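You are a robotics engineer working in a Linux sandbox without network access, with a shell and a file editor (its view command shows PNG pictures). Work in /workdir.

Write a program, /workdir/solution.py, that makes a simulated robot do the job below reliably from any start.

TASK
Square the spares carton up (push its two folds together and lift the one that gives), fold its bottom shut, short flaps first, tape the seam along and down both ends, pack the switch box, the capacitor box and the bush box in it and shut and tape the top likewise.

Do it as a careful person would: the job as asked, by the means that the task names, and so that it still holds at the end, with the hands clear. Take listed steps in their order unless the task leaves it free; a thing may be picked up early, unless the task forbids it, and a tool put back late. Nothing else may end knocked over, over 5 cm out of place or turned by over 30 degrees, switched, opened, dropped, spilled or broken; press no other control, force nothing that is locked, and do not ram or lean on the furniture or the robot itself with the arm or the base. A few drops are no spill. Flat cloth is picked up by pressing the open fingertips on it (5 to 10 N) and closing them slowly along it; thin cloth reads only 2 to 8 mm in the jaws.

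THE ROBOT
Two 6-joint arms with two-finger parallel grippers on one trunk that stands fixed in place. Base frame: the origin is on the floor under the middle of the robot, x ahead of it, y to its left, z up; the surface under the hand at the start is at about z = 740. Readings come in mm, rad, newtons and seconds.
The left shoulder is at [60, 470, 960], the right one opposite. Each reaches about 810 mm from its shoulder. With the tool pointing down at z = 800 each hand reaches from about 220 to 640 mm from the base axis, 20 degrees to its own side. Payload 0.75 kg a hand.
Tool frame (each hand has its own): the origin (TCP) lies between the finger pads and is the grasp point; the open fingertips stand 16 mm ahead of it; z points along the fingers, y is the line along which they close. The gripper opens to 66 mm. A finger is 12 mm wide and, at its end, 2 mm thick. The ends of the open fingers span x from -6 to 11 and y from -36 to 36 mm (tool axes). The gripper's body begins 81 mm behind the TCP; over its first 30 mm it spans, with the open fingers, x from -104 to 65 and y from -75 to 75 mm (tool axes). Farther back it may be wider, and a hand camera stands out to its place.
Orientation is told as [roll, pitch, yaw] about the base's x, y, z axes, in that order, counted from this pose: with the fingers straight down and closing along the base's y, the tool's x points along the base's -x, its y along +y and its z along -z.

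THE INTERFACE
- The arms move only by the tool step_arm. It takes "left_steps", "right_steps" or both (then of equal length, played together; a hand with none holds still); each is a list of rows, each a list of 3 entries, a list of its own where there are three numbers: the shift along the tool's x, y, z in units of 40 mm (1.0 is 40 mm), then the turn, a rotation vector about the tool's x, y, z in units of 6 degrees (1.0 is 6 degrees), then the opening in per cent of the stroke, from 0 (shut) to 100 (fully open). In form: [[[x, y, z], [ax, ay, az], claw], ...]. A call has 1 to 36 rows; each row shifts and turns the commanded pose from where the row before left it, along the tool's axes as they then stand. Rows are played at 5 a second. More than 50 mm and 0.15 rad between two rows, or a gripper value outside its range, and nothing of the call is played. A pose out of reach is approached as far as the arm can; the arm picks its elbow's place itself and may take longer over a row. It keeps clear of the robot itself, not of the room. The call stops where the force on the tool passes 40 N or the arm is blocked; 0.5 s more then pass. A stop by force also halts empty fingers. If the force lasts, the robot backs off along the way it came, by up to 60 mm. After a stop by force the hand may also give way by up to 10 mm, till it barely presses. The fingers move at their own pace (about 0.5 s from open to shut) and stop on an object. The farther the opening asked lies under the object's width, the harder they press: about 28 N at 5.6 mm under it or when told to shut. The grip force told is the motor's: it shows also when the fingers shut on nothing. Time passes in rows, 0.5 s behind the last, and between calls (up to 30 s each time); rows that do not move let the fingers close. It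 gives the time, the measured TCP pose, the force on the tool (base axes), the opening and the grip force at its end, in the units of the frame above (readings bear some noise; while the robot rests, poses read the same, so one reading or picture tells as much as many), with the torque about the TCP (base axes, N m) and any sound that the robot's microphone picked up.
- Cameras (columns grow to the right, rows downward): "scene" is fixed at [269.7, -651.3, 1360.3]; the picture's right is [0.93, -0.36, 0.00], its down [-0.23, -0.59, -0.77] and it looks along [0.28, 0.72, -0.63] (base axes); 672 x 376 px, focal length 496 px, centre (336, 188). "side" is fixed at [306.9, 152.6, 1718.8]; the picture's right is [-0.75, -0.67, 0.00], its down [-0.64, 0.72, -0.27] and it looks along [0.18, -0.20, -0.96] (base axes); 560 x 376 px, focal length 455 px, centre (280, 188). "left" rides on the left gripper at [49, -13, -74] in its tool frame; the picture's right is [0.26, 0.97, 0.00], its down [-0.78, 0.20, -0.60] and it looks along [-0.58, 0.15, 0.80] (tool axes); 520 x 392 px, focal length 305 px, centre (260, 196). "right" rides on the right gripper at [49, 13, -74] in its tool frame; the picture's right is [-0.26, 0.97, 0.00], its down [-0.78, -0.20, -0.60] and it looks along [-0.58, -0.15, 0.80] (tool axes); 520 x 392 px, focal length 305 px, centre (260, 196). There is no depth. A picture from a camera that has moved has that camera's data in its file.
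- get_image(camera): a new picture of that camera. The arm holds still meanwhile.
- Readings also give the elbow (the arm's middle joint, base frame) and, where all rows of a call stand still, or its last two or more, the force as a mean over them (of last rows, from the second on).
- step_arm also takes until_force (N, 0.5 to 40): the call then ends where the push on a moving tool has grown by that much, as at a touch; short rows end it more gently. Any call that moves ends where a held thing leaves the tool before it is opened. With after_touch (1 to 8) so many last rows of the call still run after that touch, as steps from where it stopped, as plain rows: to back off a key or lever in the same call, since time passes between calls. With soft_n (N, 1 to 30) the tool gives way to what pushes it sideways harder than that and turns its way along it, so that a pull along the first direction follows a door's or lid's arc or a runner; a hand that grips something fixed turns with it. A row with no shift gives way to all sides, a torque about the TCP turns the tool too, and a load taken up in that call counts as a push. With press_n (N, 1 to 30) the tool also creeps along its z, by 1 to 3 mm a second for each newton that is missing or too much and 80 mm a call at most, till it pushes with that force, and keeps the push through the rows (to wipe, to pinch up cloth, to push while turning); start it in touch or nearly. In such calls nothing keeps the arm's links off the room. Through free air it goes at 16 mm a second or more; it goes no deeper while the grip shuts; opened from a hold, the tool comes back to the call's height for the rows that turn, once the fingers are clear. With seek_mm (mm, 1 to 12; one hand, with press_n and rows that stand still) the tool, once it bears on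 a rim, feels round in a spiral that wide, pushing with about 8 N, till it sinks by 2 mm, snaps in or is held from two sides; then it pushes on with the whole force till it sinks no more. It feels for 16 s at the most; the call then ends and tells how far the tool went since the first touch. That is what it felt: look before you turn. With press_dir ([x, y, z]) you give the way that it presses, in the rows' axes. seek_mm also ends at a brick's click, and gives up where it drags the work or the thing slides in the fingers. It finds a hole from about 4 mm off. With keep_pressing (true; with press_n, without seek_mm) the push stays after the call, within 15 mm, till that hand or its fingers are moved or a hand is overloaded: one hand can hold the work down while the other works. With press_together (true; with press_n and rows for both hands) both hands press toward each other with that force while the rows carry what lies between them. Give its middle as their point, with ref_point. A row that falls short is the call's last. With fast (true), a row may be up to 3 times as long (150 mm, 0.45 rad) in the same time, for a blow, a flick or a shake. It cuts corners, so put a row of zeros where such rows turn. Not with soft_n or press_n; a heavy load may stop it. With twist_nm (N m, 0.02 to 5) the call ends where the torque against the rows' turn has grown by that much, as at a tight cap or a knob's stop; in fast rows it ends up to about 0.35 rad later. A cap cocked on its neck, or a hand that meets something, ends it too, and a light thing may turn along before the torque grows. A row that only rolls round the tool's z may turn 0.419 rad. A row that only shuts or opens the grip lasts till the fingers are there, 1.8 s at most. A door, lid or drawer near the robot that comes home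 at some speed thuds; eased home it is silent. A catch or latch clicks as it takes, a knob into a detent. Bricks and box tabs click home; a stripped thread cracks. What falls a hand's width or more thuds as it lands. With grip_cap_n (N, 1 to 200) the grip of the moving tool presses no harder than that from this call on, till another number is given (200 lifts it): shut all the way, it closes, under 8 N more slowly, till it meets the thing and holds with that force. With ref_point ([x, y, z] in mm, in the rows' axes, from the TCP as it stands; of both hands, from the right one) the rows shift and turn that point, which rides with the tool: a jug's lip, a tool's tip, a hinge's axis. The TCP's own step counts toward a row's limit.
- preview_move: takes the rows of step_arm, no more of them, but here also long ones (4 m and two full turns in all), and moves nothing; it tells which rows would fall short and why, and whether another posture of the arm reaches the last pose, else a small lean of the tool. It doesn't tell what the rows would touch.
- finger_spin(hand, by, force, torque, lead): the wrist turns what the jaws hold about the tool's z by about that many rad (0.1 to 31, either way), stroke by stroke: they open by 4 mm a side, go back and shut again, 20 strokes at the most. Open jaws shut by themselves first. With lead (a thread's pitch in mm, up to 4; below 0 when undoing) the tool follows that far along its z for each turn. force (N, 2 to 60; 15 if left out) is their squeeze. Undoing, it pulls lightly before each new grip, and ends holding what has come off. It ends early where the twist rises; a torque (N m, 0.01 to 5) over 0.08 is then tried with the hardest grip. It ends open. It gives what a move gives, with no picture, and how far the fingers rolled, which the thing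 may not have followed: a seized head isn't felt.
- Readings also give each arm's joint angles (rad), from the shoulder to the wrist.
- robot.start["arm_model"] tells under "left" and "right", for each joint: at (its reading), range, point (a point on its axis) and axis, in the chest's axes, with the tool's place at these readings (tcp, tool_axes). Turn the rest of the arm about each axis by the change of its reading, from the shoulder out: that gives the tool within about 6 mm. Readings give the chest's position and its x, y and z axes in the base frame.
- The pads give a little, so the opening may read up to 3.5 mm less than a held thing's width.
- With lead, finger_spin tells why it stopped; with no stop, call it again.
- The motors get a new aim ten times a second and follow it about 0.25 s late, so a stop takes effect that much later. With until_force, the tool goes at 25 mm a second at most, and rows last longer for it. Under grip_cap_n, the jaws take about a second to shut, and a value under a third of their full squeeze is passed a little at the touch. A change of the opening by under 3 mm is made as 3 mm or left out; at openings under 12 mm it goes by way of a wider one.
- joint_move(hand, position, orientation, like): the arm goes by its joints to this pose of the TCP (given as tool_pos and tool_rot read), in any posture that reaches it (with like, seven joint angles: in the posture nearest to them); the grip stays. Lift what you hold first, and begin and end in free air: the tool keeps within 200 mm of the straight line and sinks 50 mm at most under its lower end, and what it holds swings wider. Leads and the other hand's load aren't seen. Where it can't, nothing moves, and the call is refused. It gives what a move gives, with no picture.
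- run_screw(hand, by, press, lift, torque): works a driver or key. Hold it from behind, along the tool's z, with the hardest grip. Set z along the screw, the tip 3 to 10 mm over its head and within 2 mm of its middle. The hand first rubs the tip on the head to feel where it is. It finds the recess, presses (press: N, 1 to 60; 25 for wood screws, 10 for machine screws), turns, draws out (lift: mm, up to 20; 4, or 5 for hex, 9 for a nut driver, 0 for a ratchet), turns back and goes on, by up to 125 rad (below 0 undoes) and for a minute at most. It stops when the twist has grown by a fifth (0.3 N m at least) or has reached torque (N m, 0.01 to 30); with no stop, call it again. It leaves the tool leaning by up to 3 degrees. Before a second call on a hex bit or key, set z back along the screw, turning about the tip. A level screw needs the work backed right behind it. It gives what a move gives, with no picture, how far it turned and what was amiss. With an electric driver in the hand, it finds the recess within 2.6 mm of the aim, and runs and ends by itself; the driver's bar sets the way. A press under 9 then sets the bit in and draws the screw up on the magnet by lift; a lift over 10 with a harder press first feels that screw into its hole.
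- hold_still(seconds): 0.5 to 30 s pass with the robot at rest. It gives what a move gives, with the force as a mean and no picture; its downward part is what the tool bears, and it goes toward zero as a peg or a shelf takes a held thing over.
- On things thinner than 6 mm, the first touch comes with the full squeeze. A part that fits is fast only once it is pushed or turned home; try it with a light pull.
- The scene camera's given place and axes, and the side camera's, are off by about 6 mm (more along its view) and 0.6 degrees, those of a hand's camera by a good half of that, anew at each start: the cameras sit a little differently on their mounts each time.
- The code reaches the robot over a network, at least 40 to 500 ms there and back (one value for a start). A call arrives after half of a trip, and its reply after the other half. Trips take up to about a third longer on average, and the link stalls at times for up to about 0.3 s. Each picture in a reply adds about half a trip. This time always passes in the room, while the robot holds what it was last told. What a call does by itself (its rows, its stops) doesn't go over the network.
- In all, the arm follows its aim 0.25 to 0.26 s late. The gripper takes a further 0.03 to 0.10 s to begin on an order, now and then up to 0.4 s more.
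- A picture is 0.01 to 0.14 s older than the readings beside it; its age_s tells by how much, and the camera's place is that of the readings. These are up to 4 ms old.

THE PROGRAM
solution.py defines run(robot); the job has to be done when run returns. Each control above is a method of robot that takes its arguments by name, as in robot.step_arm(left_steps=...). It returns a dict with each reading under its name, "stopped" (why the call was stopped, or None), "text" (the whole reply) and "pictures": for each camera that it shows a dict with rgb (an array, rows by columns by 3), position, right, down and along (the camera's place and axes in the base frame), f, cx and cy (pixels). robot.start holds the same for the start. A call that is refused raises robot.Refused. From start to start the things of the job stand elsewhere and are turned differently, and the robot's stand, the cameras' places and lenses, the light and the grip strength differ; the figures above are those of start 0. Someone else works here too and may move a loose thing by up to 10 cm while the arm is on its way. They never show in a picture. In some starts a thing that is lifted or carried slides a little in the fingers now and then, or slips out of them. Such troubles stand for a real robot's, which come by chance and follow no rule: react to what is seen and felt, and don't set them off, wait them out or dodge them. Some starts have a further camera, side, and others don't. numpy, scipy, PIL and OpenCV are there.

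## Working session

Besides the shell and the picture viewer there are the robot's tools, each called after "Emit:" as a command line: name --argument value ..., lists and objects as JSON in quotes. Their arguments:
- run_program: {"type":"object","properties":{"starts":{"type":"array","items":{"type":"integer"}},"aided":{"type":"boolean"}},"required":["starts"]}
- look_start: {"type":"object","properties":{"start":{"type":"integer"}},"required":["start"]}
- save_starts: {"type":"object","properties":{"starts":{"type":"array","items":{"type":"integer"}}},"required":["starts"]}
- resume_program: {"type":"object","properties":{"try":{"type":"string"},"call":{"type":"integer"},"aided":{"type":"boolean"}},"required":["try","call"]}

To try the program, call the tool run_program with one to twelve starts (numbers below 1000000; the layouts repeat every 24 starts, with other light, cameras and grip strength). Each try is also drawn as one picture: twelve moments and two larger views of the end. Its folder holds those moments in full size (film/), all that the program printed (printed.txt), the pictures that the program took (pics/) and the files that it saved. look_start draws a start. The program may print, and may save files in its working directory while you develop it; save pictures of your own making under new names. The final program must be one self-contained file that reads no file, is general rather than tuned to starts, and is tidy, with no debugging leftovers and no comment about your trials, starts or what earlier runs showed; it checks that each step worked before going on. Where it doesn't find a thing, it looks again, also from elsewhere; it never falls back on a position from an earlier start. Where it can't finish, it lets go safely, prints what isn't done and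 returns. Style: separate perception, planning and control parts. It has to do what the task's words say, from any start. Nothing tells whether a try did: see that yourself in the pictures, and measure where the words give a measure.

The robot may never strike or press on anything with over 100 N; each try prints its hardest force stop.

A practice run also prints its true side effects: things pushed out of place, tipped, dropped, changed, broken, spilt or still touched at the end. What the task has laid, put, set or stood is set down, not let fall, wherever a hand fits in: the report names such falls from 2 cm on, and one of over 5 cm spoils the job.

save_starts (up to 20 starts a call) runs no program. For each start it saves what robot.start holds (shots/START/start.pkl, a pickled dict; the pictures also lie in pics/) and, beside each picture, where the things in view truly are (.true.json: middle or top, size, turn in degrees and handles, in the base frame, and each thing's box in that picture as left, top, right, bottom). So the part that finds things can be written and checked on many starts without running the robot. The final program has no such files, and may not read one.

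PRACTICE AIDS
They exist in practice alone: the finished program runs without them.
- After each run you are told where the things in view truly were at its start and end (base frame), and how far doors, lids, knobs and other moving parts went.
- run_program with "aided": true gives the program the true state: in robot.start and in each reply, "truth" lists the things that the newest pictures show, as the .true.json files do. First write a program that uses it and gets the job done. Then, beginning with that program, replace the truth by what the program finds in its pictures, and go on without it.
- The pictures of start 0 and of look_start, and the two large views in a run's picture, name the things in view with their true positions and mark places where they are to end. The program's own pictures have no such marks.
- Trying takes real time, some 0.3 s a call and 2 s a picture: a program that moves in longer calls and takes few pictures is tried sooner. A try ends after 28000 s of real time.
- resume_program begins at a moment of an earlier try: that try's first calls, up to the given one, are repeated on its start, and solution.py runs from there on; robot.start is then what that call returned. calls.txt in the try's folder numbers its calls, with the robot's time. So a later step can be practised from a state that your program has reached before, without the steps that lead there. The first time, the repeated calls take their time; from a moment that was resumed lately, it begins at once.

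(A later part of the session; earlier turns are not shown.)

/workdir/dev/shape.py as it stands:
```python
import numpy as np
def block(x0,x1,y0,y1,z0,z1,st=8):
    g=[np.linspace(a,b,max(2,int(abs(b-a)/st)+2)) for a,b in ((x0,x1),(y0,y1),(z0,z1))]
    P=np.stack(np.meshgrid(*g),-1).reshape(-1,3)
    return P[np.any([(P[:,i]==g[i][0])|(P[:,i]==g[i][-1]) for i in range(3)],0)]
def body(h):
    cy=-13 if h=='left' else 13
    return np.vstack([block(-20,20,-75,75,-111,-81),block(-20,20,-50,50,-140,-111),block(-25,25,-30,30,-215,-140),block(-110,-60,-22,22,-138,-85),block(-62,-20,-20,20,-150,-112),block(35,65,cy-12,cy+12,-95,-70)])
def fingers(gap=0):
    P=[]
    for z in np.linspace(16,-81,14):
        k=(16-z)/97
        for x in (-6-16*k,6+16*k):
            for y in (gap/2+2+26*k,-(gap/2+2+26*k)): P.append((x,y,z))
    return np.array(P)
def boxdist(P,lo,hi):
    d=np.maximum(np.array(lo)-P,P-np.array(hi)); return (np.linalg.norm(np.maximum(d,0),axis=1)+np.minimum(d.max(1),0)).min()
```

```bash
cd /workdir; ls; ls dev src tools; cat solution.py
```

```text
dev
pics
runs
shots
solution.py
src
start0
tools
view
dev:
__pycache__
clear.py
dbg.py
exp.py
flaps.py
geo.py
kin.py
lib.py
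lib2.py
shape.py
tape.py

src:
p1_base.py
p2_control.py

tools:
crop.py
dry.py
fitf.py
fitk.py
last.sh
montage.py
rect.py
show.sh
import sys; sys.path.insert(0,'/workdir/dev')
from exp import *
def fake(b,c,yaw,th):
    if DRY: C=turn(Z,yaw)@turn(Y,th); b.keep['fake']=(vec(*c),C@np.column_stack([Y,X,-Z]))
def run(robot):
    b=Control(robot,'049_start22',217)
    slide(b,frame(b),(420,-25),0); fake(b,(420,-25,864),0,0)
    laydown(b,frame(b,(420,-25,0)),(460,-25)); fake(b,(460,-25,815),0,90)
    top,u,v=frame(b,(460,-25,0)); standup(b,top,yawof(u),(370,0),789)
    frame(b)
```

```bash
cd /workdir; cat src/p1_base.py src/p2_control.py
```

```text
import re
from collections import namedtuple

import cv2
import numpy as np
from scipy import ndimage
from scipy.optimize import least_squares
from scipy.spatial.transform import Rotation

# ---------------------------------------------------------------------------
# Geometry. Millimetres, degrees (joints in radians) and newtons; base frame.
# ---------------------------------------------------------------------------

X, Y, Z = np.eye(3)
SIDES = (("left", 1), ("right", -1))


class Trouble(Exception):
    """A step cannot be carried through."""


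def vec(*values):
    return np.array(values, float)


def unit(v):
    return v / np.linalg.norm(v)


def sin(degrees):
    return np.sin(np.radians(degrees))


def cos(degrees):
    return np.cos(np.radians(degrees))


def wrap(degrees, period=360):
    return (degrees + period / 2) % period - period / 2


def from_rotvec(v):
    return Rotation.from_rotvec(v).as_matrix()


def rotvec(R):
    return Rotation.from_matrix(R).as_rotvec()


def turn(axis, degrees):
    return from_rotvec(unit(axis) * np.radians(degrees))


def angle_between(R1, R2):
    return np.degrees(np.linalg.norm(rotvec(R1.T @ R2)))


def axes(z, x=None, y=None):
    """Axes (as columns) with the given z, and x or y as near as can be to the given one."""
    z = unit(z)
    x = np.cross(y, z) if x is None else x - z * (z @ x)
    return np.column_stack([unit(x), np.cross(z, unit(x)), z])


# ---------------------------------------------------------------------------
# Control: arm model and motion of the two hands.
# ---------------------------------------------------------------------------

Goal = namedtuple("Goal", "p R gap push", defaults=(None, np.zeros(3)))
Goal.__doc__ = "A TCP pose, the opening in mm (None keeps it) and the force the hand exerts there."

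FINGERTIP = vec(0, 0, 16)
FULL_GAP = 66.0


class Arm:
    """Kinematics of one arm, and how far its soft joints give."""

    LIMITS = np.array([[-3.054, 3.054], [-1.815, 1.222], [0.035, 3.107],
                       [-3.054, 3.054], [-1.833, 2.199], [-3.054, 3.054]])
    UPPER, FORE, HAND = vec(59.55, 0, 300), 300.0, 199.7
    STIFFNESS = vec(85, 254, 259, 51, 330, 50)
    FRICTION = vec(4.0, 10.5, 7.0, 3.0, 2.0, 4.0) / 1000
    SAG = vec(0, 2.7, -1.0, 0, 2.0, 0) / 1000

    def __init__(self, side):
        self.shoulder = vec(60, 470 * side, 960)
        self.sense = -side

    def chain(self, q):
        """TCP position, tool axes, and a point and the direction of each joint's axis."""
        def about_z(a):
            c, s = np.cos(a), self.sense * np.sin(a)
            return np.array([[c, -s, 0], [s, c, 0], [0, 0, 1]])

        def about_y(a):
            c, s = np.cos(a), np.sin(a)
            return np.array([[c, 0, s], [0, 1, 0], [-s, 0, c]])

        base = about_z(q[0])
        fore = base @ about_y(q[1] + q[2])
        rolled = fore @ about_z(q[3])
        tool = rolled @ about_y(q[4]) @ about_z(q[5])
        elbow = self.shoulder + base @ about_y(q[1]) @ self.UPPER
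        wrist = elbow + self.FORE * fore[:, 2]
        points = np.array([self.shoulder, self.shoulder, elbow, wrist, wrist, wrist])
        directions = np.array([self.sense * Z, base[:, 1], base[:, 1], self.sense * fore[:, 2],
                               rolled[:, 1], self.sense * tool[:, 2]])
        return wrist + self.HAND * tool[:, 2], tool, points, directions

    def pose(self, q):
        return self.chain(q)[:2]

    def postures(self, p, R):
        """Both wrist postures for a pose."""
        w = p - self.HAND * R[:, 2] - self.shoulder
        upper, offset = np.linalg.norm(self.UPPER), np.arctan2(self.UPPER[0], self.UPPER[2])
        bend = np.arccos(np.clip((w @ w - upper ** 2 - self.FORE ** 2) / (2 * upper * self.FORE), -1, 1))
        lift = (np.arctan2(np.hypot(w[0], w[1]), w[2]) - offset
                - np.arctan2(self.FORE * np.sin(bend), upper + self.FORE * np.cos(bend)))
        q = vec(self.sense * np.arctan2(w[1], w[0]), lift, bend + offset, 0, 0, 0)
        M = self.pose(q)[1].T @ R
        return [np.r_[q[:3], self.sense * np.arctan2(k * M[1, 2], k * M[0, 2]),
                      k * np.arccos(np.clip(M[2, 2], -1, 1)),
                      self.sense * np.arctan2(k * M[2, 1], -k * M[2, 0])] for k in (1, -1)]

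    def follow(self, start, p, R):
        """Joint angles near `start` for a pose; damped, so a straight wrist is passed smoothly."""
        q, damping = start, 100.0
        for _ in range(4):
            at, tool, points, directions = self.chain(q)
            J = np.vstack([np.cross(directions, at - points).T, 100 * directions.T])
            error = np.r_[p - at, 100 * rotvec(R @ tool.T)]
            step = np.linalg.solve(J.T @ J + damping * np.eye(6), J.T @ error - damping * (q - start))
            q = np.clip(q + step * min(1, 0.4 / (np.abs(step).max() + 1e-9)),
                        self.LIMITS[:, 0] + 0.03, self.LIMITS[:, 1] - 0.03)
            q[2] = max(q[2], 0.4)
        return q

    def room(self, q):
        """Distance in radians from the joint limits and from the stretched elbow."""
        return min((q - self.LIMITS[:, 0]).min(), (self.LIMITS[:, 1] - q).min(), q[2] - 0.4)

    def give(self, q, push):
        """By how much the joints yield to gravity and to a push exerted at the TCP."""
        p, tool, points, directions = self.chain(q)
        torque = -np.cross(directions, p - points) @ push
        for weight, where, joints in ((3.87, p - 100 * tool[:, 2], 6), (2.7, points[3], 3), (7.5, points[2], 2)):
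            torque[:joints] -= weight * np.cross(directions, where - points)[:joints, 2]
        return torque / 1000 / self.STIFFNESS + self.SAG


class Hand:
    """What one hand was last told and what it last read."""

    def __init__(self, name, side, reading):
        self.name, self.side, self.arm = name, side, Arm(side)
        self.read(reading)
        self.q, self.push, self.drag = self.joints, np.zeros(3), np.zeros(6)
        self.gap = FULL_GAP
        self.aim = (self.arm.pose(self.q - self.arm.give(self.q, self.push))[0], np.diag([-1.0, 1, -1]))

    def read(self, reading):
        def value(key):
            return np.array(reading[f"{self.name}_{key}"], float)

        self.p = value("tool_pos")
        self.R = Rotation.from_euler("xyz", value("tool_rot")).as_matrix() @ np.diag([-1.0, 1, -1])
        self.joints = value("joint angles")[[0, 1, 3, 4, 5, 6]]
        self.force, self.opening = value("contact_force"), float(value("opening"))

    def halt(self):
        """After a stop the robot takes the measured pose as its command."""
        self.aim, self.q, self.push = (self.p, self.R), self.joints, np.zeros(3)

    @property
    def goal(self):
        return Goal(*self.arm.pose(self.q), self.gap, self.push)

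    @property
    def tip(self):
        return self.p + self.R @ FINGERTIP

    def row(self, q, gap, push):
        """The row that brings the arm to q, leading it by its sag and friction."""
        self.drag = np.clip(self.drag + (q - self.q) / 0.006, -1, 1)
        p, R = self.arm.pose(q - self.arm.give(q, push) + self.drag * self.arm.FRICTION)
        shift, spin = self.aim[1].T @ (p - self.aim[0]), rotvec(self.aim[1].T @ R)
        shift *= min(1, 49 / (np.linalg.norm(shift) + 1e-9))
        spin *= min(1, 0.148 / (np.linalg.norm(spin) + 1e-9))
        self.aim = (self.aim[0] + self.aim[1] @ shift, self.aim[1] @ from_rotvec(spin))
        self.q, self.gap, self.push = q, gap, push
        return [(shift / 40).tolist(), (np.degrees(spin) / 6).tolist(), float(np.clip(100 * gap / FULL_GAP, 0, 100))]


def blend(a, b, k):
    return Goal(a.p + (b.p - a.p) * k, a.R @ from_rotvec(rotvec(a.R.T @ b.R) * k),
                a.gap if b.gap is None else b.gap, a.push + (b.push - a.push) * k)


def rows_between(a, b, step, spin):
    return max(np.linalg.norm(b.p - a.p) / step, angle_between(a.R, b.R) / spin,
               np.linalg.norm(b.push - a.push) / 5, 1)


def as_paths(paths):
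    """Lists of goals of one length, by hand; a shorter one waits at its end."""
    paths = {name: goals if isinstance(goals, list) else [goals] for name, goals in paths.items()}
    length = max(len(goals) for goals in paths.values())
    return {name: goals + goals[-1:] * (length - len(goals)) for name, goals in paths.items()}


class Control:
    """Moves the hands along paths of goals and takes pictures."""

    def __init__(self, robot):
        self.robot = robot
        self.hands = {name: Hand(name, side, robot.start) for name, side in SIDES}
        self.left, self.right = self.hands["left"], self.hands["right"]
        self.cameras = list(robot.start["pictures"])

    def call(self, control, **arguments):
        reply = getattr(self.robot, control)(**arguments)
        if "left_tool_pos" in reply:
            for hand in self.hands.values():
                hand.read(reply)
        return reply

    def picture(self, camera):
        return self.call("get_image", camera=camera)["pictures"][camera]

    def wait(self, seconds):
        self.call("hold_still", seconds=seconds)

    def move(self, paths, step=25, spin=6, rest=1, **options):
        """Straight lines through the goals, at most `step` mm and `spin` degrees a row."""
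        paths = as_paths(paths)
        last = {name: self.hands[name].goal for name in paths}
        plan = {name: [(self.hands[name].q,)] for name in paths}
        for goals in zip(*paths.values()):
            count = int(np.ceil(max(rows_between(last[name], goal, step, spin)
                                    for name, goal in zip(paths, goals)) - 0.01))
            for name, goal in zip(paths, goals):
                for i in range(1, count + 1):
                    g = blend(last[name], goal, i / count)
                    plan[name].append((self.hands[name].arm.follow(plan[name][-1][0], g.p, g.R), g.gap, g.push))
                last[name] = g
        return self.play({name: states[1:] for name, states in plan.items()}, rest, **options)

    def swing(self, paths, step=40, spin=7.5):
        """Through joint space to the first goal of each path, in the posture that suits the whole path."""
        paths = as_paths(paths)
        ends = {name: self.posture(self.hands[name], goals) for name, goals in paths.items()}
        count = 1
        for name, end in ends.items():
            hand = self.hands[name]
            poses = [Goal(*hand.arm.pose(hand.q + (end - hand.q) * k)) for k in np.linspace(0, 1, 41)]
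            count = max(count, np.abs(end - hand.q).max() / 0.2,
                        *(40 * np.linalg.norm(b.p - a.p) / step for a, b in zip(poses, poses[1:])),
                        *(40 * angle_between(a.R, b.R) / spin for a, b in zip(poses, poses[1:])))
        shares = np.linspace(0, 1, int(np.ceil(count)) + 1)[1:]
        plan = {}
        for name, end in ends.items():
            hand, goal = self.hands[name], paths[name][0]
            gap = hand.gap if goal.gap is None else goal.gap
            plan[name] = [(hand.q + (end - hand.q) * k, gap, goal.push) for k in shares]
        return self.play(plan, 1)

    @staticmethod
    def posture(hand, goals):
        def merit(start):
            q, room = start, min(hand.arm.room(start), 0.2)
            for a, b in zip(goals, goals[1:]):
                count = int(rows_between(a, b, 40, 8)) + 1
                for i in range(1, count + 1):
                    q = hand.arm.follow(q, *blend(a, b, i / count)[:2])
                    room = min(room, hand.arm.room(q))
            return room - 0.01 * np.abs(start - hand.q).sum()

        return max(hand.arm.postures(*goals[0][:2]), key=merit)

    def play(self, plan, rest, **options):
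        """Sends joint states as rows; returns why the robot stopped, or None."""
        plan = {name: states + states[-1:] * rest for name, states in plan.items()}
        done, total, shortfalls = 0, len(next(iter(plan.values()))), 0
        while done < total:
            steps, told = {}, {}
            for name, states in plan.items():
                hand = self.hands[name]
                steps[name + "_steps"], told[name] = [], []
                for state in states[done:done + 36]:
                    steps[name + "_steps"].append(hand.row(*state))
                    told[name].append((hand.aim, hand.q, hand.push))
            reply = self.call("step_arm", **steps, **options)
            if reply["stopped"]:
                for name in plan:
                    self.hands[name].halt()
                return reply["stopped"]
            short = re.search(r"out of reach[^\n]*?row (\d+)", reply["text"])
            played = int(short.group(1)) if short else 36
            if short:
                shortfalls += 1
                for name in plan:
                    hand = self.hands[name]
                    hand.aim, hand.q, hand.push = told[name][played - 1]
                if shortfalls > 5:
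                    raise Trouble("a pose is out of the arm's reach")
            done += played
        return None
```

```bash
cd /workdir; cat dev/exp.py dev/dbg.py dev/clear.py tools/dry.py
```

```text
from dbg import *
def tip(p,R,gap=None,push=np.zeros(3)): return Goal(p-R@FINGERTIP,R,gap,push)
def both(L): return {h:[x[h] for x in L] for h in L[0]}
def frame(b,fake=None):
    b.pic('side','scene'); c,C=box(b); b.show(); u=unit(C[:,0]*vec(1,1,0))
    if DRY and fake: u=turn(Z,fake[2])@Y; c=vec(fake[0],fake[1],c[2])
    return c+48*Z,u,np.cross(u,Z)
def att(u,v,lu,lv,psi): return axes(-Z-u*np.tan(np.radians(lu))-v*np.tan(np.radians(lv)),x=u*cos(psi)+v*sin(psi))
def own(s,t): return axes(vec(0,-s*sin(t),-cos(t)),x=s*Y)
def turnbox(b,fr,c1,yaw1,F=6,t=35):
    top,u,v=fr; y0=np.degrees(np.arctan2(-u[0],u[1])); c1=vec(c1[0],c1[1],top[2])
    def P(k,gap,F=0,h=-25):
        uu=turn(Z,y0+(yaw1-y0)*k)@Y; c=top+(c1-top)*k
        return {n:tip(c+s*uu*(111+gap)+h*Z,own(s,t),0,-s*uu*F) for n,s in SIDES}
    b.swing(P(0,30,h=80)); b.move(P(0,25)); b.move(P(0,0,F),8)
    b.move(both([P(k,0,F) for k in np.linspace(0,1,9)]),10)
    b.move(both([P(1,25),P(1,35,h=90)]),15)
BETA=56; TG=axes(vec(cos(BETA),0,-sin(BETA)),y=-Y); tg=vec(-187,33.5,-10)
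def guntool(b,o,G,gap=None,F=np.zeros(3)): return Goal(o+G@b.keep.get('tg',tg),G@b.keep.get('TG',TG),gap,F)
def gunsee(b,fr=None,update=False):
    if DRY: return
    p,R=b.right.p,b.right.R; G0=R@b.keep.get('TG',TG).T; x=true_gun(b,G0)
    if not x: return print('     gun unseen')
    o,G=x; t=G0.T@(p-o)
    print('     gun',I(o),'dG',I(np.degrees(rotvec(G0.T@G))),'tcp in gun',I(G.T@(p-o)),'eff',I(t),*(['roller uvh',I(np.array([fr[1],fr[2],Z])@(o-fr[0]))] if fr else []))
    if update: b.keep['tg']=t; b.save()
def use(d,phi):
    gx=-d*sin(phi)-Z*cos(phi); gy=-d*cos(phi)+Z*sin(phi); return np.column_stack([gx,gy,np.cross(gx,gy)])
def take(b):
    t=b.truth['red tape gun']; G=turn(Z,t['yaw']); o=np.array(t['centre'])+G@vec(141,-50.5,0); o[2]=769; b.keep['home']=(o,G)
    def pitched(g,up,deg,F=0): return Goal(g.p+up*Z,turn(G[:,1],deg)@g.R,g.gap,F*Z)
    g=guntool(b,o,G,50); S=[pitched(g,75,-8),pitched(g,30,0),g]
    b.swing({'right':S}); b.move({'right':S[1]}); b.move({'right':g},10)
    b.move({'right':guntool(b,o,G,0)},rest=3); g=guntool(b,o+vec(-45,0,0),G,0)
    b.move({'right':[pitched(g,4,0,2),pitched(g,60,-3,4)]},14); b.pic('scene'); gunsee(b)
def roller(b,fr,a,h,phi,Fu=0,Fz=0):
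    top,u,v=fr; return guntool(b,top+a*u+h*Z,use(u,phi),0,Fu*u+(Fz+4)*Z)
def hold(fr,a,h,F=0,lean=35):
    top,u,v=fr; return tip(top+a*u+h*Z,att(u,v,lean,0,0),66,-F*Z)
def setbeta(b,beta): b.keep['TG']=axes(vec(cos(beta),0,-sin(beta)),y=-Y)
def squeeze(c,yaw,theta,tau,F=0,off=0,sig=1,gap=66):
    u=turn(Z,yaw)@Y; w=turn(u,theta)@Z; out={}
    for (n,s),t in zip(SIDES,tau):
        R=axes(-s*u*cos(t)-w*sin(t),x=sig*(w*cos(t)-s*u*sin(t)))
        out[n]=tip(c+s*u*(112+off),R,gap,-s*u*F+0.6*Z*(F>0))
    return out
def putback(b):
    o,G=b.keep['home']; setbeta(b,52)
    def pitched(g,up,deg,F=0): return Goal(g.p+up*Z,turn(G[:,1],deg)@g.R,g.gap,F*Z)
    g=guntool(b,o,G,0); S=[pitched(g,130,-8,4),pitched(g,30,-3,4),pitched(g,0,0,1)]
    b.swing({'right':S}); b.move({'right':S[1]},20); b.move({'right':S[2]},8)
    g=guntool(b,o,G,50); b.move({'right':g},rest=2); b.keep['held']=False
    b.move({'right':[pitched(g,30,0),pitched(g,120,-8)]})
def yawof(u): return np.degrees(np.arctan2(-u[0],u[1]))
def flip(b,fr,c1,y1,F=8):
    top,u,v=fr; y0=yawof(u); c0=top-60*Z; t0=(45,56); t1=(40,40); L=[]
    for k in np.linspace(0,1,13):
        c=c0+(c1-c0)*k; c[2]=905; L.append(squeeze(c,y0+(y1-y0)*k,-180*k,[(x+(y-x)*k)*cos(180*k) for x,y in zip(t0,t1)],F))
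    A=[squeeze(c0+70*Z,y0,0,t0,off=20),squeeze(c0,y0,0,t0,off=18),squeeze(c0,y0,0,t0,F)]; t1=[-t for t in t1]
    E=[squeeze(c1+20*Z,y1,-180,t1,F),squeeze(c1-4*Z,y1,-180,t1,F),squeeze(c1,y1,-180,t1,off=20),squeeze(c1+60*Z,y1,-180,t1,off=70)]
    b.swing(both(A+L+E)); b.move(A[1]); b.move(A[2],6,rest=2); b.pic('scene','left','right'); b.keep['check']=False
    b.move(both(L[:1]),12); b.pic('scene')
    for i in (1,5,9): b.move(both(L[i:i+4]),15); b.pic('scene')
    b.move(E[0],15); b.move(E[1],6); b.pic('scene'); b.move(both(E[2:]),12); b.pic('scene','side')
def slide(b,fr,c1,y1,F=6,t0=(45,50),t1=(40,40),h=-40):
    top,u,v=fr; y0=yawof(u); c0=top+h*Z; c1=vec(c1[0],c1[1],c0[2])
    def P(k,F=0,off=0,up=0): return squeeze(c0+(c1-c0)*k+up*Z,y0+(y1-y0)*k,0,[x+(y-x)*k for x,y in zip(t0,t1)],F,off,sig=-1)
    L=[P(k,F) for k in np.linspace(0,1,7)]; A=[P(0,off=20,up=60),P(0,off=18)]
    b.swing(both(A+L)); b.move(A[1]); b.keep['check']=False; b.move(L[0],6); b.move(both(L[1:]),14); b.move(both([P(1,off=20),P(1,off=35,up=20)]),12); b.keep['check']=True
def laydown(b,fr,c1,F=11,rho=65):
    top,u,v=fr; c0=top-48*Z; y0=yawof(u); c1=vec(c1[0],c1[1],815)
    def P(c,yaw,th,F=0,off=0):
        C=turn(Z,yaw)@turn(Y,th); g=c+C@vec(-45,0,14); x=C@turn(Y,-rho)@-Z; u=C[:,1]
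        return {n:tip(g+s*u*(112+off),axes(-s*u,x=x),26,-s*u*F+0.6*Z*(F>0)) for n,s in SIDES}
    L=[P(c0,y0,0,F)]+[P(vec(*(c0+(c1-c0)*k)[:2],740+22+max(123*cos(90*k)+75*sin(90*k),125-40*k)),y0*(1-k),90*k,F) for k in np.linspace(0,1,7)]
    A=[P(c0+25*Z,y0,0,off=40),P(c0,y0,0,off=15)]; E=[P(c1+10*Z,0,90,F),P(c1-2*Z,0,90,F),P(c1,0,90,off=15),P(c1+50*Z,0,90,off=50)]
    b.swing(both(A+L+E)); b.move(A[1]); b.keep['check']=False; b.move(L[0],6,rest=2); b.move(L[1],10); b.pic('scene'); b.show()
    b.move(both(L[2:]+E[:1]),15); b.pic('scene'); b.show(); b.move(E[1],5); b.move(both(E[2:]),12); b.keep['check']=True
def standup(b,c0,y0,c1,z1,y1=0):
    c0=vec(c0[0],c0[1],815); c1=vec(c1[0],c1[1],z1)
    def P(c,yaw,th,gap,back=0,F=0):
        C=turn(Z,yaw)@turn(Y,th); z=C@vec(cos(12),0,-sin(12))
        return {n:Goal(c+C@vec(-90,s*108.5,30)-z*back,axes(z,y=C[:,1]),gap,F*Z) for n,s in SIDES}
    far=z1-740
    L=[P(vec(*(c0+(c1-c0)*k)[:2],740+22+max(75*cos(90*k)+far*sin(90*k),75+(far-75)*k+15)),y0+(y1-y0)*k,90*k,0,F=0.6) for k in np.linspace(0,1,7)]
    A=[P(c0+90*Z,y0,0,50,65),P(c0,y0,0,50,65),P(c0,y0,0,50)]; E=[P(c1-2*Z,y1,90,0),P(c1,y1,90,40),P(c1+85*Z,y1,90,40)]
    b.swing(both(A+L+E)); b.move(both(A[1:]),15); b.pic('left','right'); b.keep['check']=False; b.move(P(c0,y0,0,0),rest=3); b.move(both(L),20,5); b.pic('scene'); b.show()
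    b.move(E[0],7); b.move(E[1],rest=2); b.move(E[2]); b.keep['check']=True
"""development wrapper: loads src/p*.py, logs, keeps the truth and the state for resuming"""
import glob,os,pickle,builtins,time
for _f in sorted(glob.glob('/workdir/src/p*.py')): exec(compile(open(_f).read(),_f,'exec'),globals())
np.set_printoptions(precision=1,suppress=True,linewidth=220)
DRY=os.getcwd().startswith('/tmp/dry')
def print(*a):
    with open('log.txt','a') as f: builtins.print(*a,file=f)
def I(v): return '['+' '.join(str(int(round(x))) for x in v)+']'
def load(run,n):
    while not os.path.exists(f:=f'/workdir/runs/{run}/st/{n}.pkl'): n-=1
    d=pickle.load(open(f,'rb'))
    while 'left_tool_pos' not in d['r']:
        n-=1
        if os.path.exists(f:=f'/workdir/runs/{run}/st/{n}.pkl'): d['r']={**pickle.load(open(f,'rb'))['r'],**d['r']}
    return d
_Control=Control
class Control(_Control):
    def __init__(s,robot,run=None,n=0):
        s.truth={}; s.n=n; s.fresh=set(); s.quiet=False; s.keep={}
        if run:
            d=load(run,n); s.truth=d['truth']; s.robot=robot; s.cameras=['scene','side','left','right']; s.keep=d.get('keep',{})
            s.hands={h:Hand(h,sg,d['r']) for h,sg in SIDES}; s.left,s.right=s.hands['left'],s.hands['right']; s.r=d['r']
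            for h,hand in s.hands.items():
                if 'hands' in d: hand.__dict__.update(d['hands'][h])
                else: hand.aim=d['cmd'][h]; hand.gap=d['claw'][h]*0.66
            s.note(d['r'])
        else:
            super().__init__(robot); s.note(robot.start)
    def note(s,r):
        if 'left_tool_pos' in r: s.r={k:v for k,v in r.items() if k!='pictures'}
        if r.get('truth') is not None:
            s.fresh=set()
            for t in r['truth']: k=t['name'].replace('spares carton ',''); s.truth[k]=t; s.fresh.add(k)
        s.save()
    def save(s):
        os.makedirs('st',exist_ok=True)
        pickle.dump(dict(truth=s.truth,r=s.r,keep=s.keep,hands={h:{k:v for k,v in x.__dict__.items() if k!='arm'} for h,x in s.hands.items()}),open(f'st/{s.n}.pkl','wb'))
    def call(s,control,**k):
        r=super().call(control,**k); s.n+=1; s.note(r)
        if m:=re.search(r'[^\n]*(out of reach|fell short|falls short)[^\n]*',r.get('text','')): print('   SHORT',m.group(0))
        if r.get('stopped'): print('   STOPPED',r['stopped'])
        if m:=re.search(r'[^\n]*(sound|heard)[^\n]*',r.get('text','')): print('   SOUND',m.group(0))
        return r
    def move(s,paths,*a,**k):
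        s.wanted={h:g[-1] for h,g in as_paths(paths).items()}; return super().move(paths,*a,**k)
    def swing(s,paths,*a,**k):
        s.wanted={h:g[0] for h,g in as_paths(paths).items()}; return super().swing(paths,*a,**k)
    def play(s,plan,rest,**k):
        for h,st in plan.items():
            arm=s.hands[h].arm; p,R=arm.pose(st[-1][0]); w=s.wanted[h]; room=min(arm.room(x[0]) for x in st)
            if np.linalg.norm(p-w.p)>2 or angle_between(R,w.R)>2.5 or room<0.04: print('   UNREACH',s.n+1,h,I(w.p),I(p-w.p),round(angle_between(R,w.R),1),'room',round(room,2),st[-1][0])
        r=super().play(plan,rest,**k); s.save(); s.show(plan); return r
    def show(s,hs=()):
        t=f"#{s.n} {s.r['t']:.0f}s"
        for h in hs:
            x=s.hands[h]; t+=f" |{h[0]} {I(x.p)} e{I(x.p-s.wanted[h].p)} F{I(x.force)}"+(f" o{x.opening:.0f}" if x.gap<1.5<x.opening else '')
        T=s.truth; f=lambda e:' '.join(f"{T[k]['now']:.0f}" if (k:=f'{w} {e} flap') in s.fresh else '-' for w in ('front','back','left','right'))
        w=[180-T[k]['now'] if k=='back wall' else T[k]['now'] for k in ('left wall','right wall','back wall') if k in s.fresh]
        b=box(s)
        if b: c,C=b; t+=f" || {I(c)} y{np.degrees(np.arctan2(-C[0,0],C[1,0])):.0f} w{I(C[:,2]*100)}"
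        print(t,f"a{w[0] if w else -1:.0f} B[{f('bottom')}] T[{f('top')}]")
    def pic(s,*cams):
        for c in cams: p=s.picture(c)
        return p
def box(b):
    """centre of the wall box and its axes: to the left wall, to the back wall, to the top"""
    T=b.truth; pts={'spares carton':(0,-73.5,0)}
    for e,s in (('top',1),('bottom',-1)):
        pts[f'front {e} flap']=(0,-73.5,48*s); pts[f'back {e} flap']=(0,73.5,48*s); pts[f'left {e} flap']=(108.5,0,44*s); pts[f'right {e} flap']=(-108.5,0,44*s)
    pts.update({'left wall':(108.5,0,0),'right wall':(-108.5,0,0),'back wall':(0,73.5,0)})
    ks=[k for k in pts if k in b.fresh]
    if len(ks)<3: return None
    P=np.array([pts[k] for k in ks],float); Q=np.array([T[k]['pivot' if 'flap' in k else 'centre'] for k in ks])
    if np.linalg.matrix_rank(P-P.mean(0),1)<2: return None
    R=Rotation.align_vectors(Q-Q.mean(0),P-P.mean(0))[0].as_matrix()
    return Q.mean(0)-R@P.mean(0),R
def true_gun(b,G0):
    if 'red tape gun' not in b.fresh: return None
    t=b.truth['red tape gun']; c=np.array(t['centre']); d=np.array(t['handles'][0])-c
    def f(v):
        G=from_rotvec(v)@G0
        return np.r_[G@vec(-93,-17,0.3)-d,1.5*(np.degrees(np.arccos(np.clip(G[2,2],-1,1)))-t['tilt'])*(t['tilt']>5),3*v]
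    G=from_rotvec(least_squares(f,np.zeros(3)+1e-3).x)@G0
    return c+G@vec(141,-50.5,0),G
"""clearance checks for dry runs"""
import numpy as np
from scipy.spatial import cKDTree
from scipy.spatial.transform import Rotation
from shape import block,boxdist
def parts(h,gap):
    cy=-13 if h=='left' else 13; F=[]
    for z in np.linspace(-5,-81,12):
        k=(16-z)/97
        for x in (-6-16*k,0,6+16*k):
            for y in (gap/2+2+26*k,gap/2,-gap/2,-(gap/2+2+26*k)): F.append((x,y,z))
    return dict(rail=block(-20,20,-75,75,-111,-81),motor=np.vstack([block(-20,20,-50,50,-140,-111),block(-28,28,-30,30,-230,-140)]),
        d405=np.vstack([block(-110,-60,-22,22,-138,-85),block(-62,-20,-20,20,-150,-112)]),cam=block(35,65,cy-12,cy+12,-95,-70),finger=np.array(F),
        tip=np.array([(x,s*(gap/2+1),16) for x in (-6,6) for s in (1,-1)]))
a=np.linspace(0,2*np.pi,40)
GUN=np.vstack([np.c_[-105+54*np.cos(a),60+54*np.sin(a),0*a+z] for z in (-24,0,24)]+[block(-174,-70,0,60,-29,-27),block(-70,-30,0,26,-29,-27),block(-294,-174,22,45,-17,17)])
def panels(c,C,fl):
    """list of (name,origin,axes,lo,hi); C columns: to left wall, to back wall, to top"""
    out=[]
    for w,n,hw,d in (('left',C[:,0],75,108.5),('right',-C[:,0],75,108.5),('back',C[:,1],110,73.5),('front',-C[:,1],110,73.5)):
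        t=np.cross(C[:,2],n); out.append((w+' wall',c+d*n,np.column_stack([t,C[:,2],n]),(-hw,-48,-1.5),(hw,48,1.5)))
        for e,s in (('top',1),('bottom',-1)):
            ang=np.radians(fl.get(f'{w} {e} flap',0)); up=s*C[:,2]; y=up*np.cos(ang)-n*np.sin(ang); sh=hw<100
            out.append((f'{w} {e} flap',c+d*n+up*(44 if sh else 48),np.column_stack([t,y,np.cross(t,y)]),(-hw+4,0,-1.5),(hw-4,71 if sh else 75,1.5)))
    return out
def check(state,world):
    """state: {hand:(p,R,gap,elbow,wrist)}; returns {pair:distance}"""
    S={}; out={}
    for h,(p,R,gap,el,wr) in state.items():
        for k,P in parts(h,gap).items(): S[h[0]+'.'+k]=p+P@R.T
        d=el-wr; n=np.cross(d,[0,0,1.]); n/=np.linalg.norm(n); m=np.cross(n,d/np.linalg.norm(d))
        S[h[0]+'.fore']=np.array([wr+d*k+33*(n*np.cos(x)+m*np.sin(x)) for k in np.linspace(0,1,16) for x in np.linspace(0,6.28,9)])
    if world.get('held') is not None:
        tg,TG=world['held']; p,R=state['right'][:2]; G=R@TG.T; S['r.gun']=p-G@tg+GUN@G.T
    elif world.get('gun') is not None: o,G=world['gun']; S['w.gun']=o+GUN@G.T
    T={k:cKDTree(P) for k,P in S.items()}
    for k in S:
        for j in S:
            if k[0]<j[0] and np.linalg.norm(S[k].mean(0)-S[j].mean(0))<420 and not (j=='w.gun' and k in('r.tip','r.finger')): out[k+'|'+j]=T[k].query(S[j],distance_upper_bound=40)[0].min()
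        if k[0]=='w' or k.endswith('tip'): continue
        P=S[k]; out[k+'|table']=boxdist(P,(245,-900,700),(1000,900,740)); out[k+'|platform']=boxdist(P,(-400,-900,700),(160,900,835))
        out[k+'|leaflet']=boxdist(P,(615,-250,700),(900,160,800)); out[k+'|tray']=boxdist(P,(330,200,700),(600,370,780))
        for name,o,A,lo,hi in world.get('carton',[]):
            if np.linalg.norm(P.mean(0)-o)<330: out[k+'|'+name]=boxdist((P-o)@A,lo,hi)
    return out
"""dry run of solution.py with a perfect fake robot: dry.py run call"""
import sys,os,re,builtins
os.makedirs('/tmp/dry',exist_ok=True); os.chdir('/tmp/dry'); open('log.txt','w').close()
sys.path[:0]=['/workdir/dev','/workdir']
from dbg import *
class Fake:
    Refused=ValueError
    def __init__(s):
        if sys.argv[1].isdigit():
            import json
            s.start=pickle.load(open(f'/workdir/shots/{sys.argv[1]}/start.pkl','rb')); T={}
            for f in glob.glob(f'/workdir/shots/{sys.argv[1]}/pics/*.true.json'): T.update({t['name']:t for t in json.load(open(f))['things']})
            s.start['truth']=list(T.values()); c=Control(s)
        else: c=Control(None,sys.argv[1],int(sys.argv[2])); s.start=c.r
        s.r=dict(c.r); s.r['truth']=list(c.truth.values()); s.aim={h:x.aim for h,x in c.hands.items()}; s.q={h:x.joints for h,x in c.hands.items()}; s.arm={h:x.arm for h,x in c.hands.items()}
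    def get_image(s,camera): return dict(pictures={camera:None},truth=s.r['truth'])
    def hold_still(s,seconds): s.r=dict(s.r,t=s.r['t']+seconds); return s.r
    def step_arm(s,**k):
        r=dict(s.r,text='',stopped=None)
        for h in ('left','right'):
            if h+'_steps' not in k: continue
            p,R=s.aim[h]; q=s.q[h]; arm=s.arm[h]; n=len(k[h+'_steps'])
            for t,w,c in k[h+'_steps']:
                p=p+R@np.array(t)*40; R=R@from_rotvec(np.radians(np.array(w)*6)); q1=min(arm.postures(p,R),key=lambda x:np.abs(x-q).sum())
                if np.abs(q1-q).max()>0.5 and abs(q1[4])>0.05: print('   JUMP',h,q,q1)
                q=q1
            s.aim[h]=(p,R); s.q[h]=q; q=q+arm.give(q,np.zeros(3)); p,R=arm.pose(q)
            r[h+'_tool_pos']=p; r[h+'_tool_rot']=Rotation.from_matrix(R@np.diag([-1.,1,-1])).as_euler('xyz'); r[h+'_joint angles']=np.insert(q,2,0); r[h+'_opening']=c*0.66
        r['t']+=0.2*n+0.8; s.r=r; return r
import clear,dbg
_play=dbg.Control.play
def play(b,plan,rest,**k):
    W={}; K=b.keep
    if K.get('held'): import exp; W['held']=(K.get('tg',exp.tg),K.get('TG',exp.TG))
    elif 'home' in K: W['gun']=K['home']
    fl={n:t['now'] for n,t in b.truth.items() if 'flap' in n}; fl.update(K.get('flaps',{}))
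    x=K.get('fake') or box(b)
    if x and K.get('check',True): W['carton']=clear.panels(*x,fl)
    worst={}
    for i in range(len(next(iter(plan.values())))):
        st={}
        for h,x in b.hands.items():
            q,gap=(plan[h][i][:2] if h in plan else (x.q,x.gap)); p,R,pts,_=x.arm.chain(q); st[h]=(p,R,gap,pts[2],pts[3])
        for n,d in clear.check(st,W).items():
            if d<(25 if re.match(r'l.*\|r\.',n) else 2 if 'finger' in n or 'gun' in n else 10) and d<worst.get(n,99): worst[n]=d
    if worst: print('Q',b.n+1,' '.join(f'{n}:{d:.0f}' for n,d in sorted(worst.items(),key=lambda x:x[1])[:5]))
    return _play(b,plan,rest,**k)
dbg.Control.play=play
import solution; f=Fake(); solution.run(f)
for l in open('log.txt'):
    if re.search('UNREACH|JUMP|^Q',l): builtins.print('\n'+l.rstrip()[:200])
    elif l[0]=='#': builtins.print(l.split()[0],end=' ')
builtins.print('took',round(f.r['t']-f.start['t']))
```

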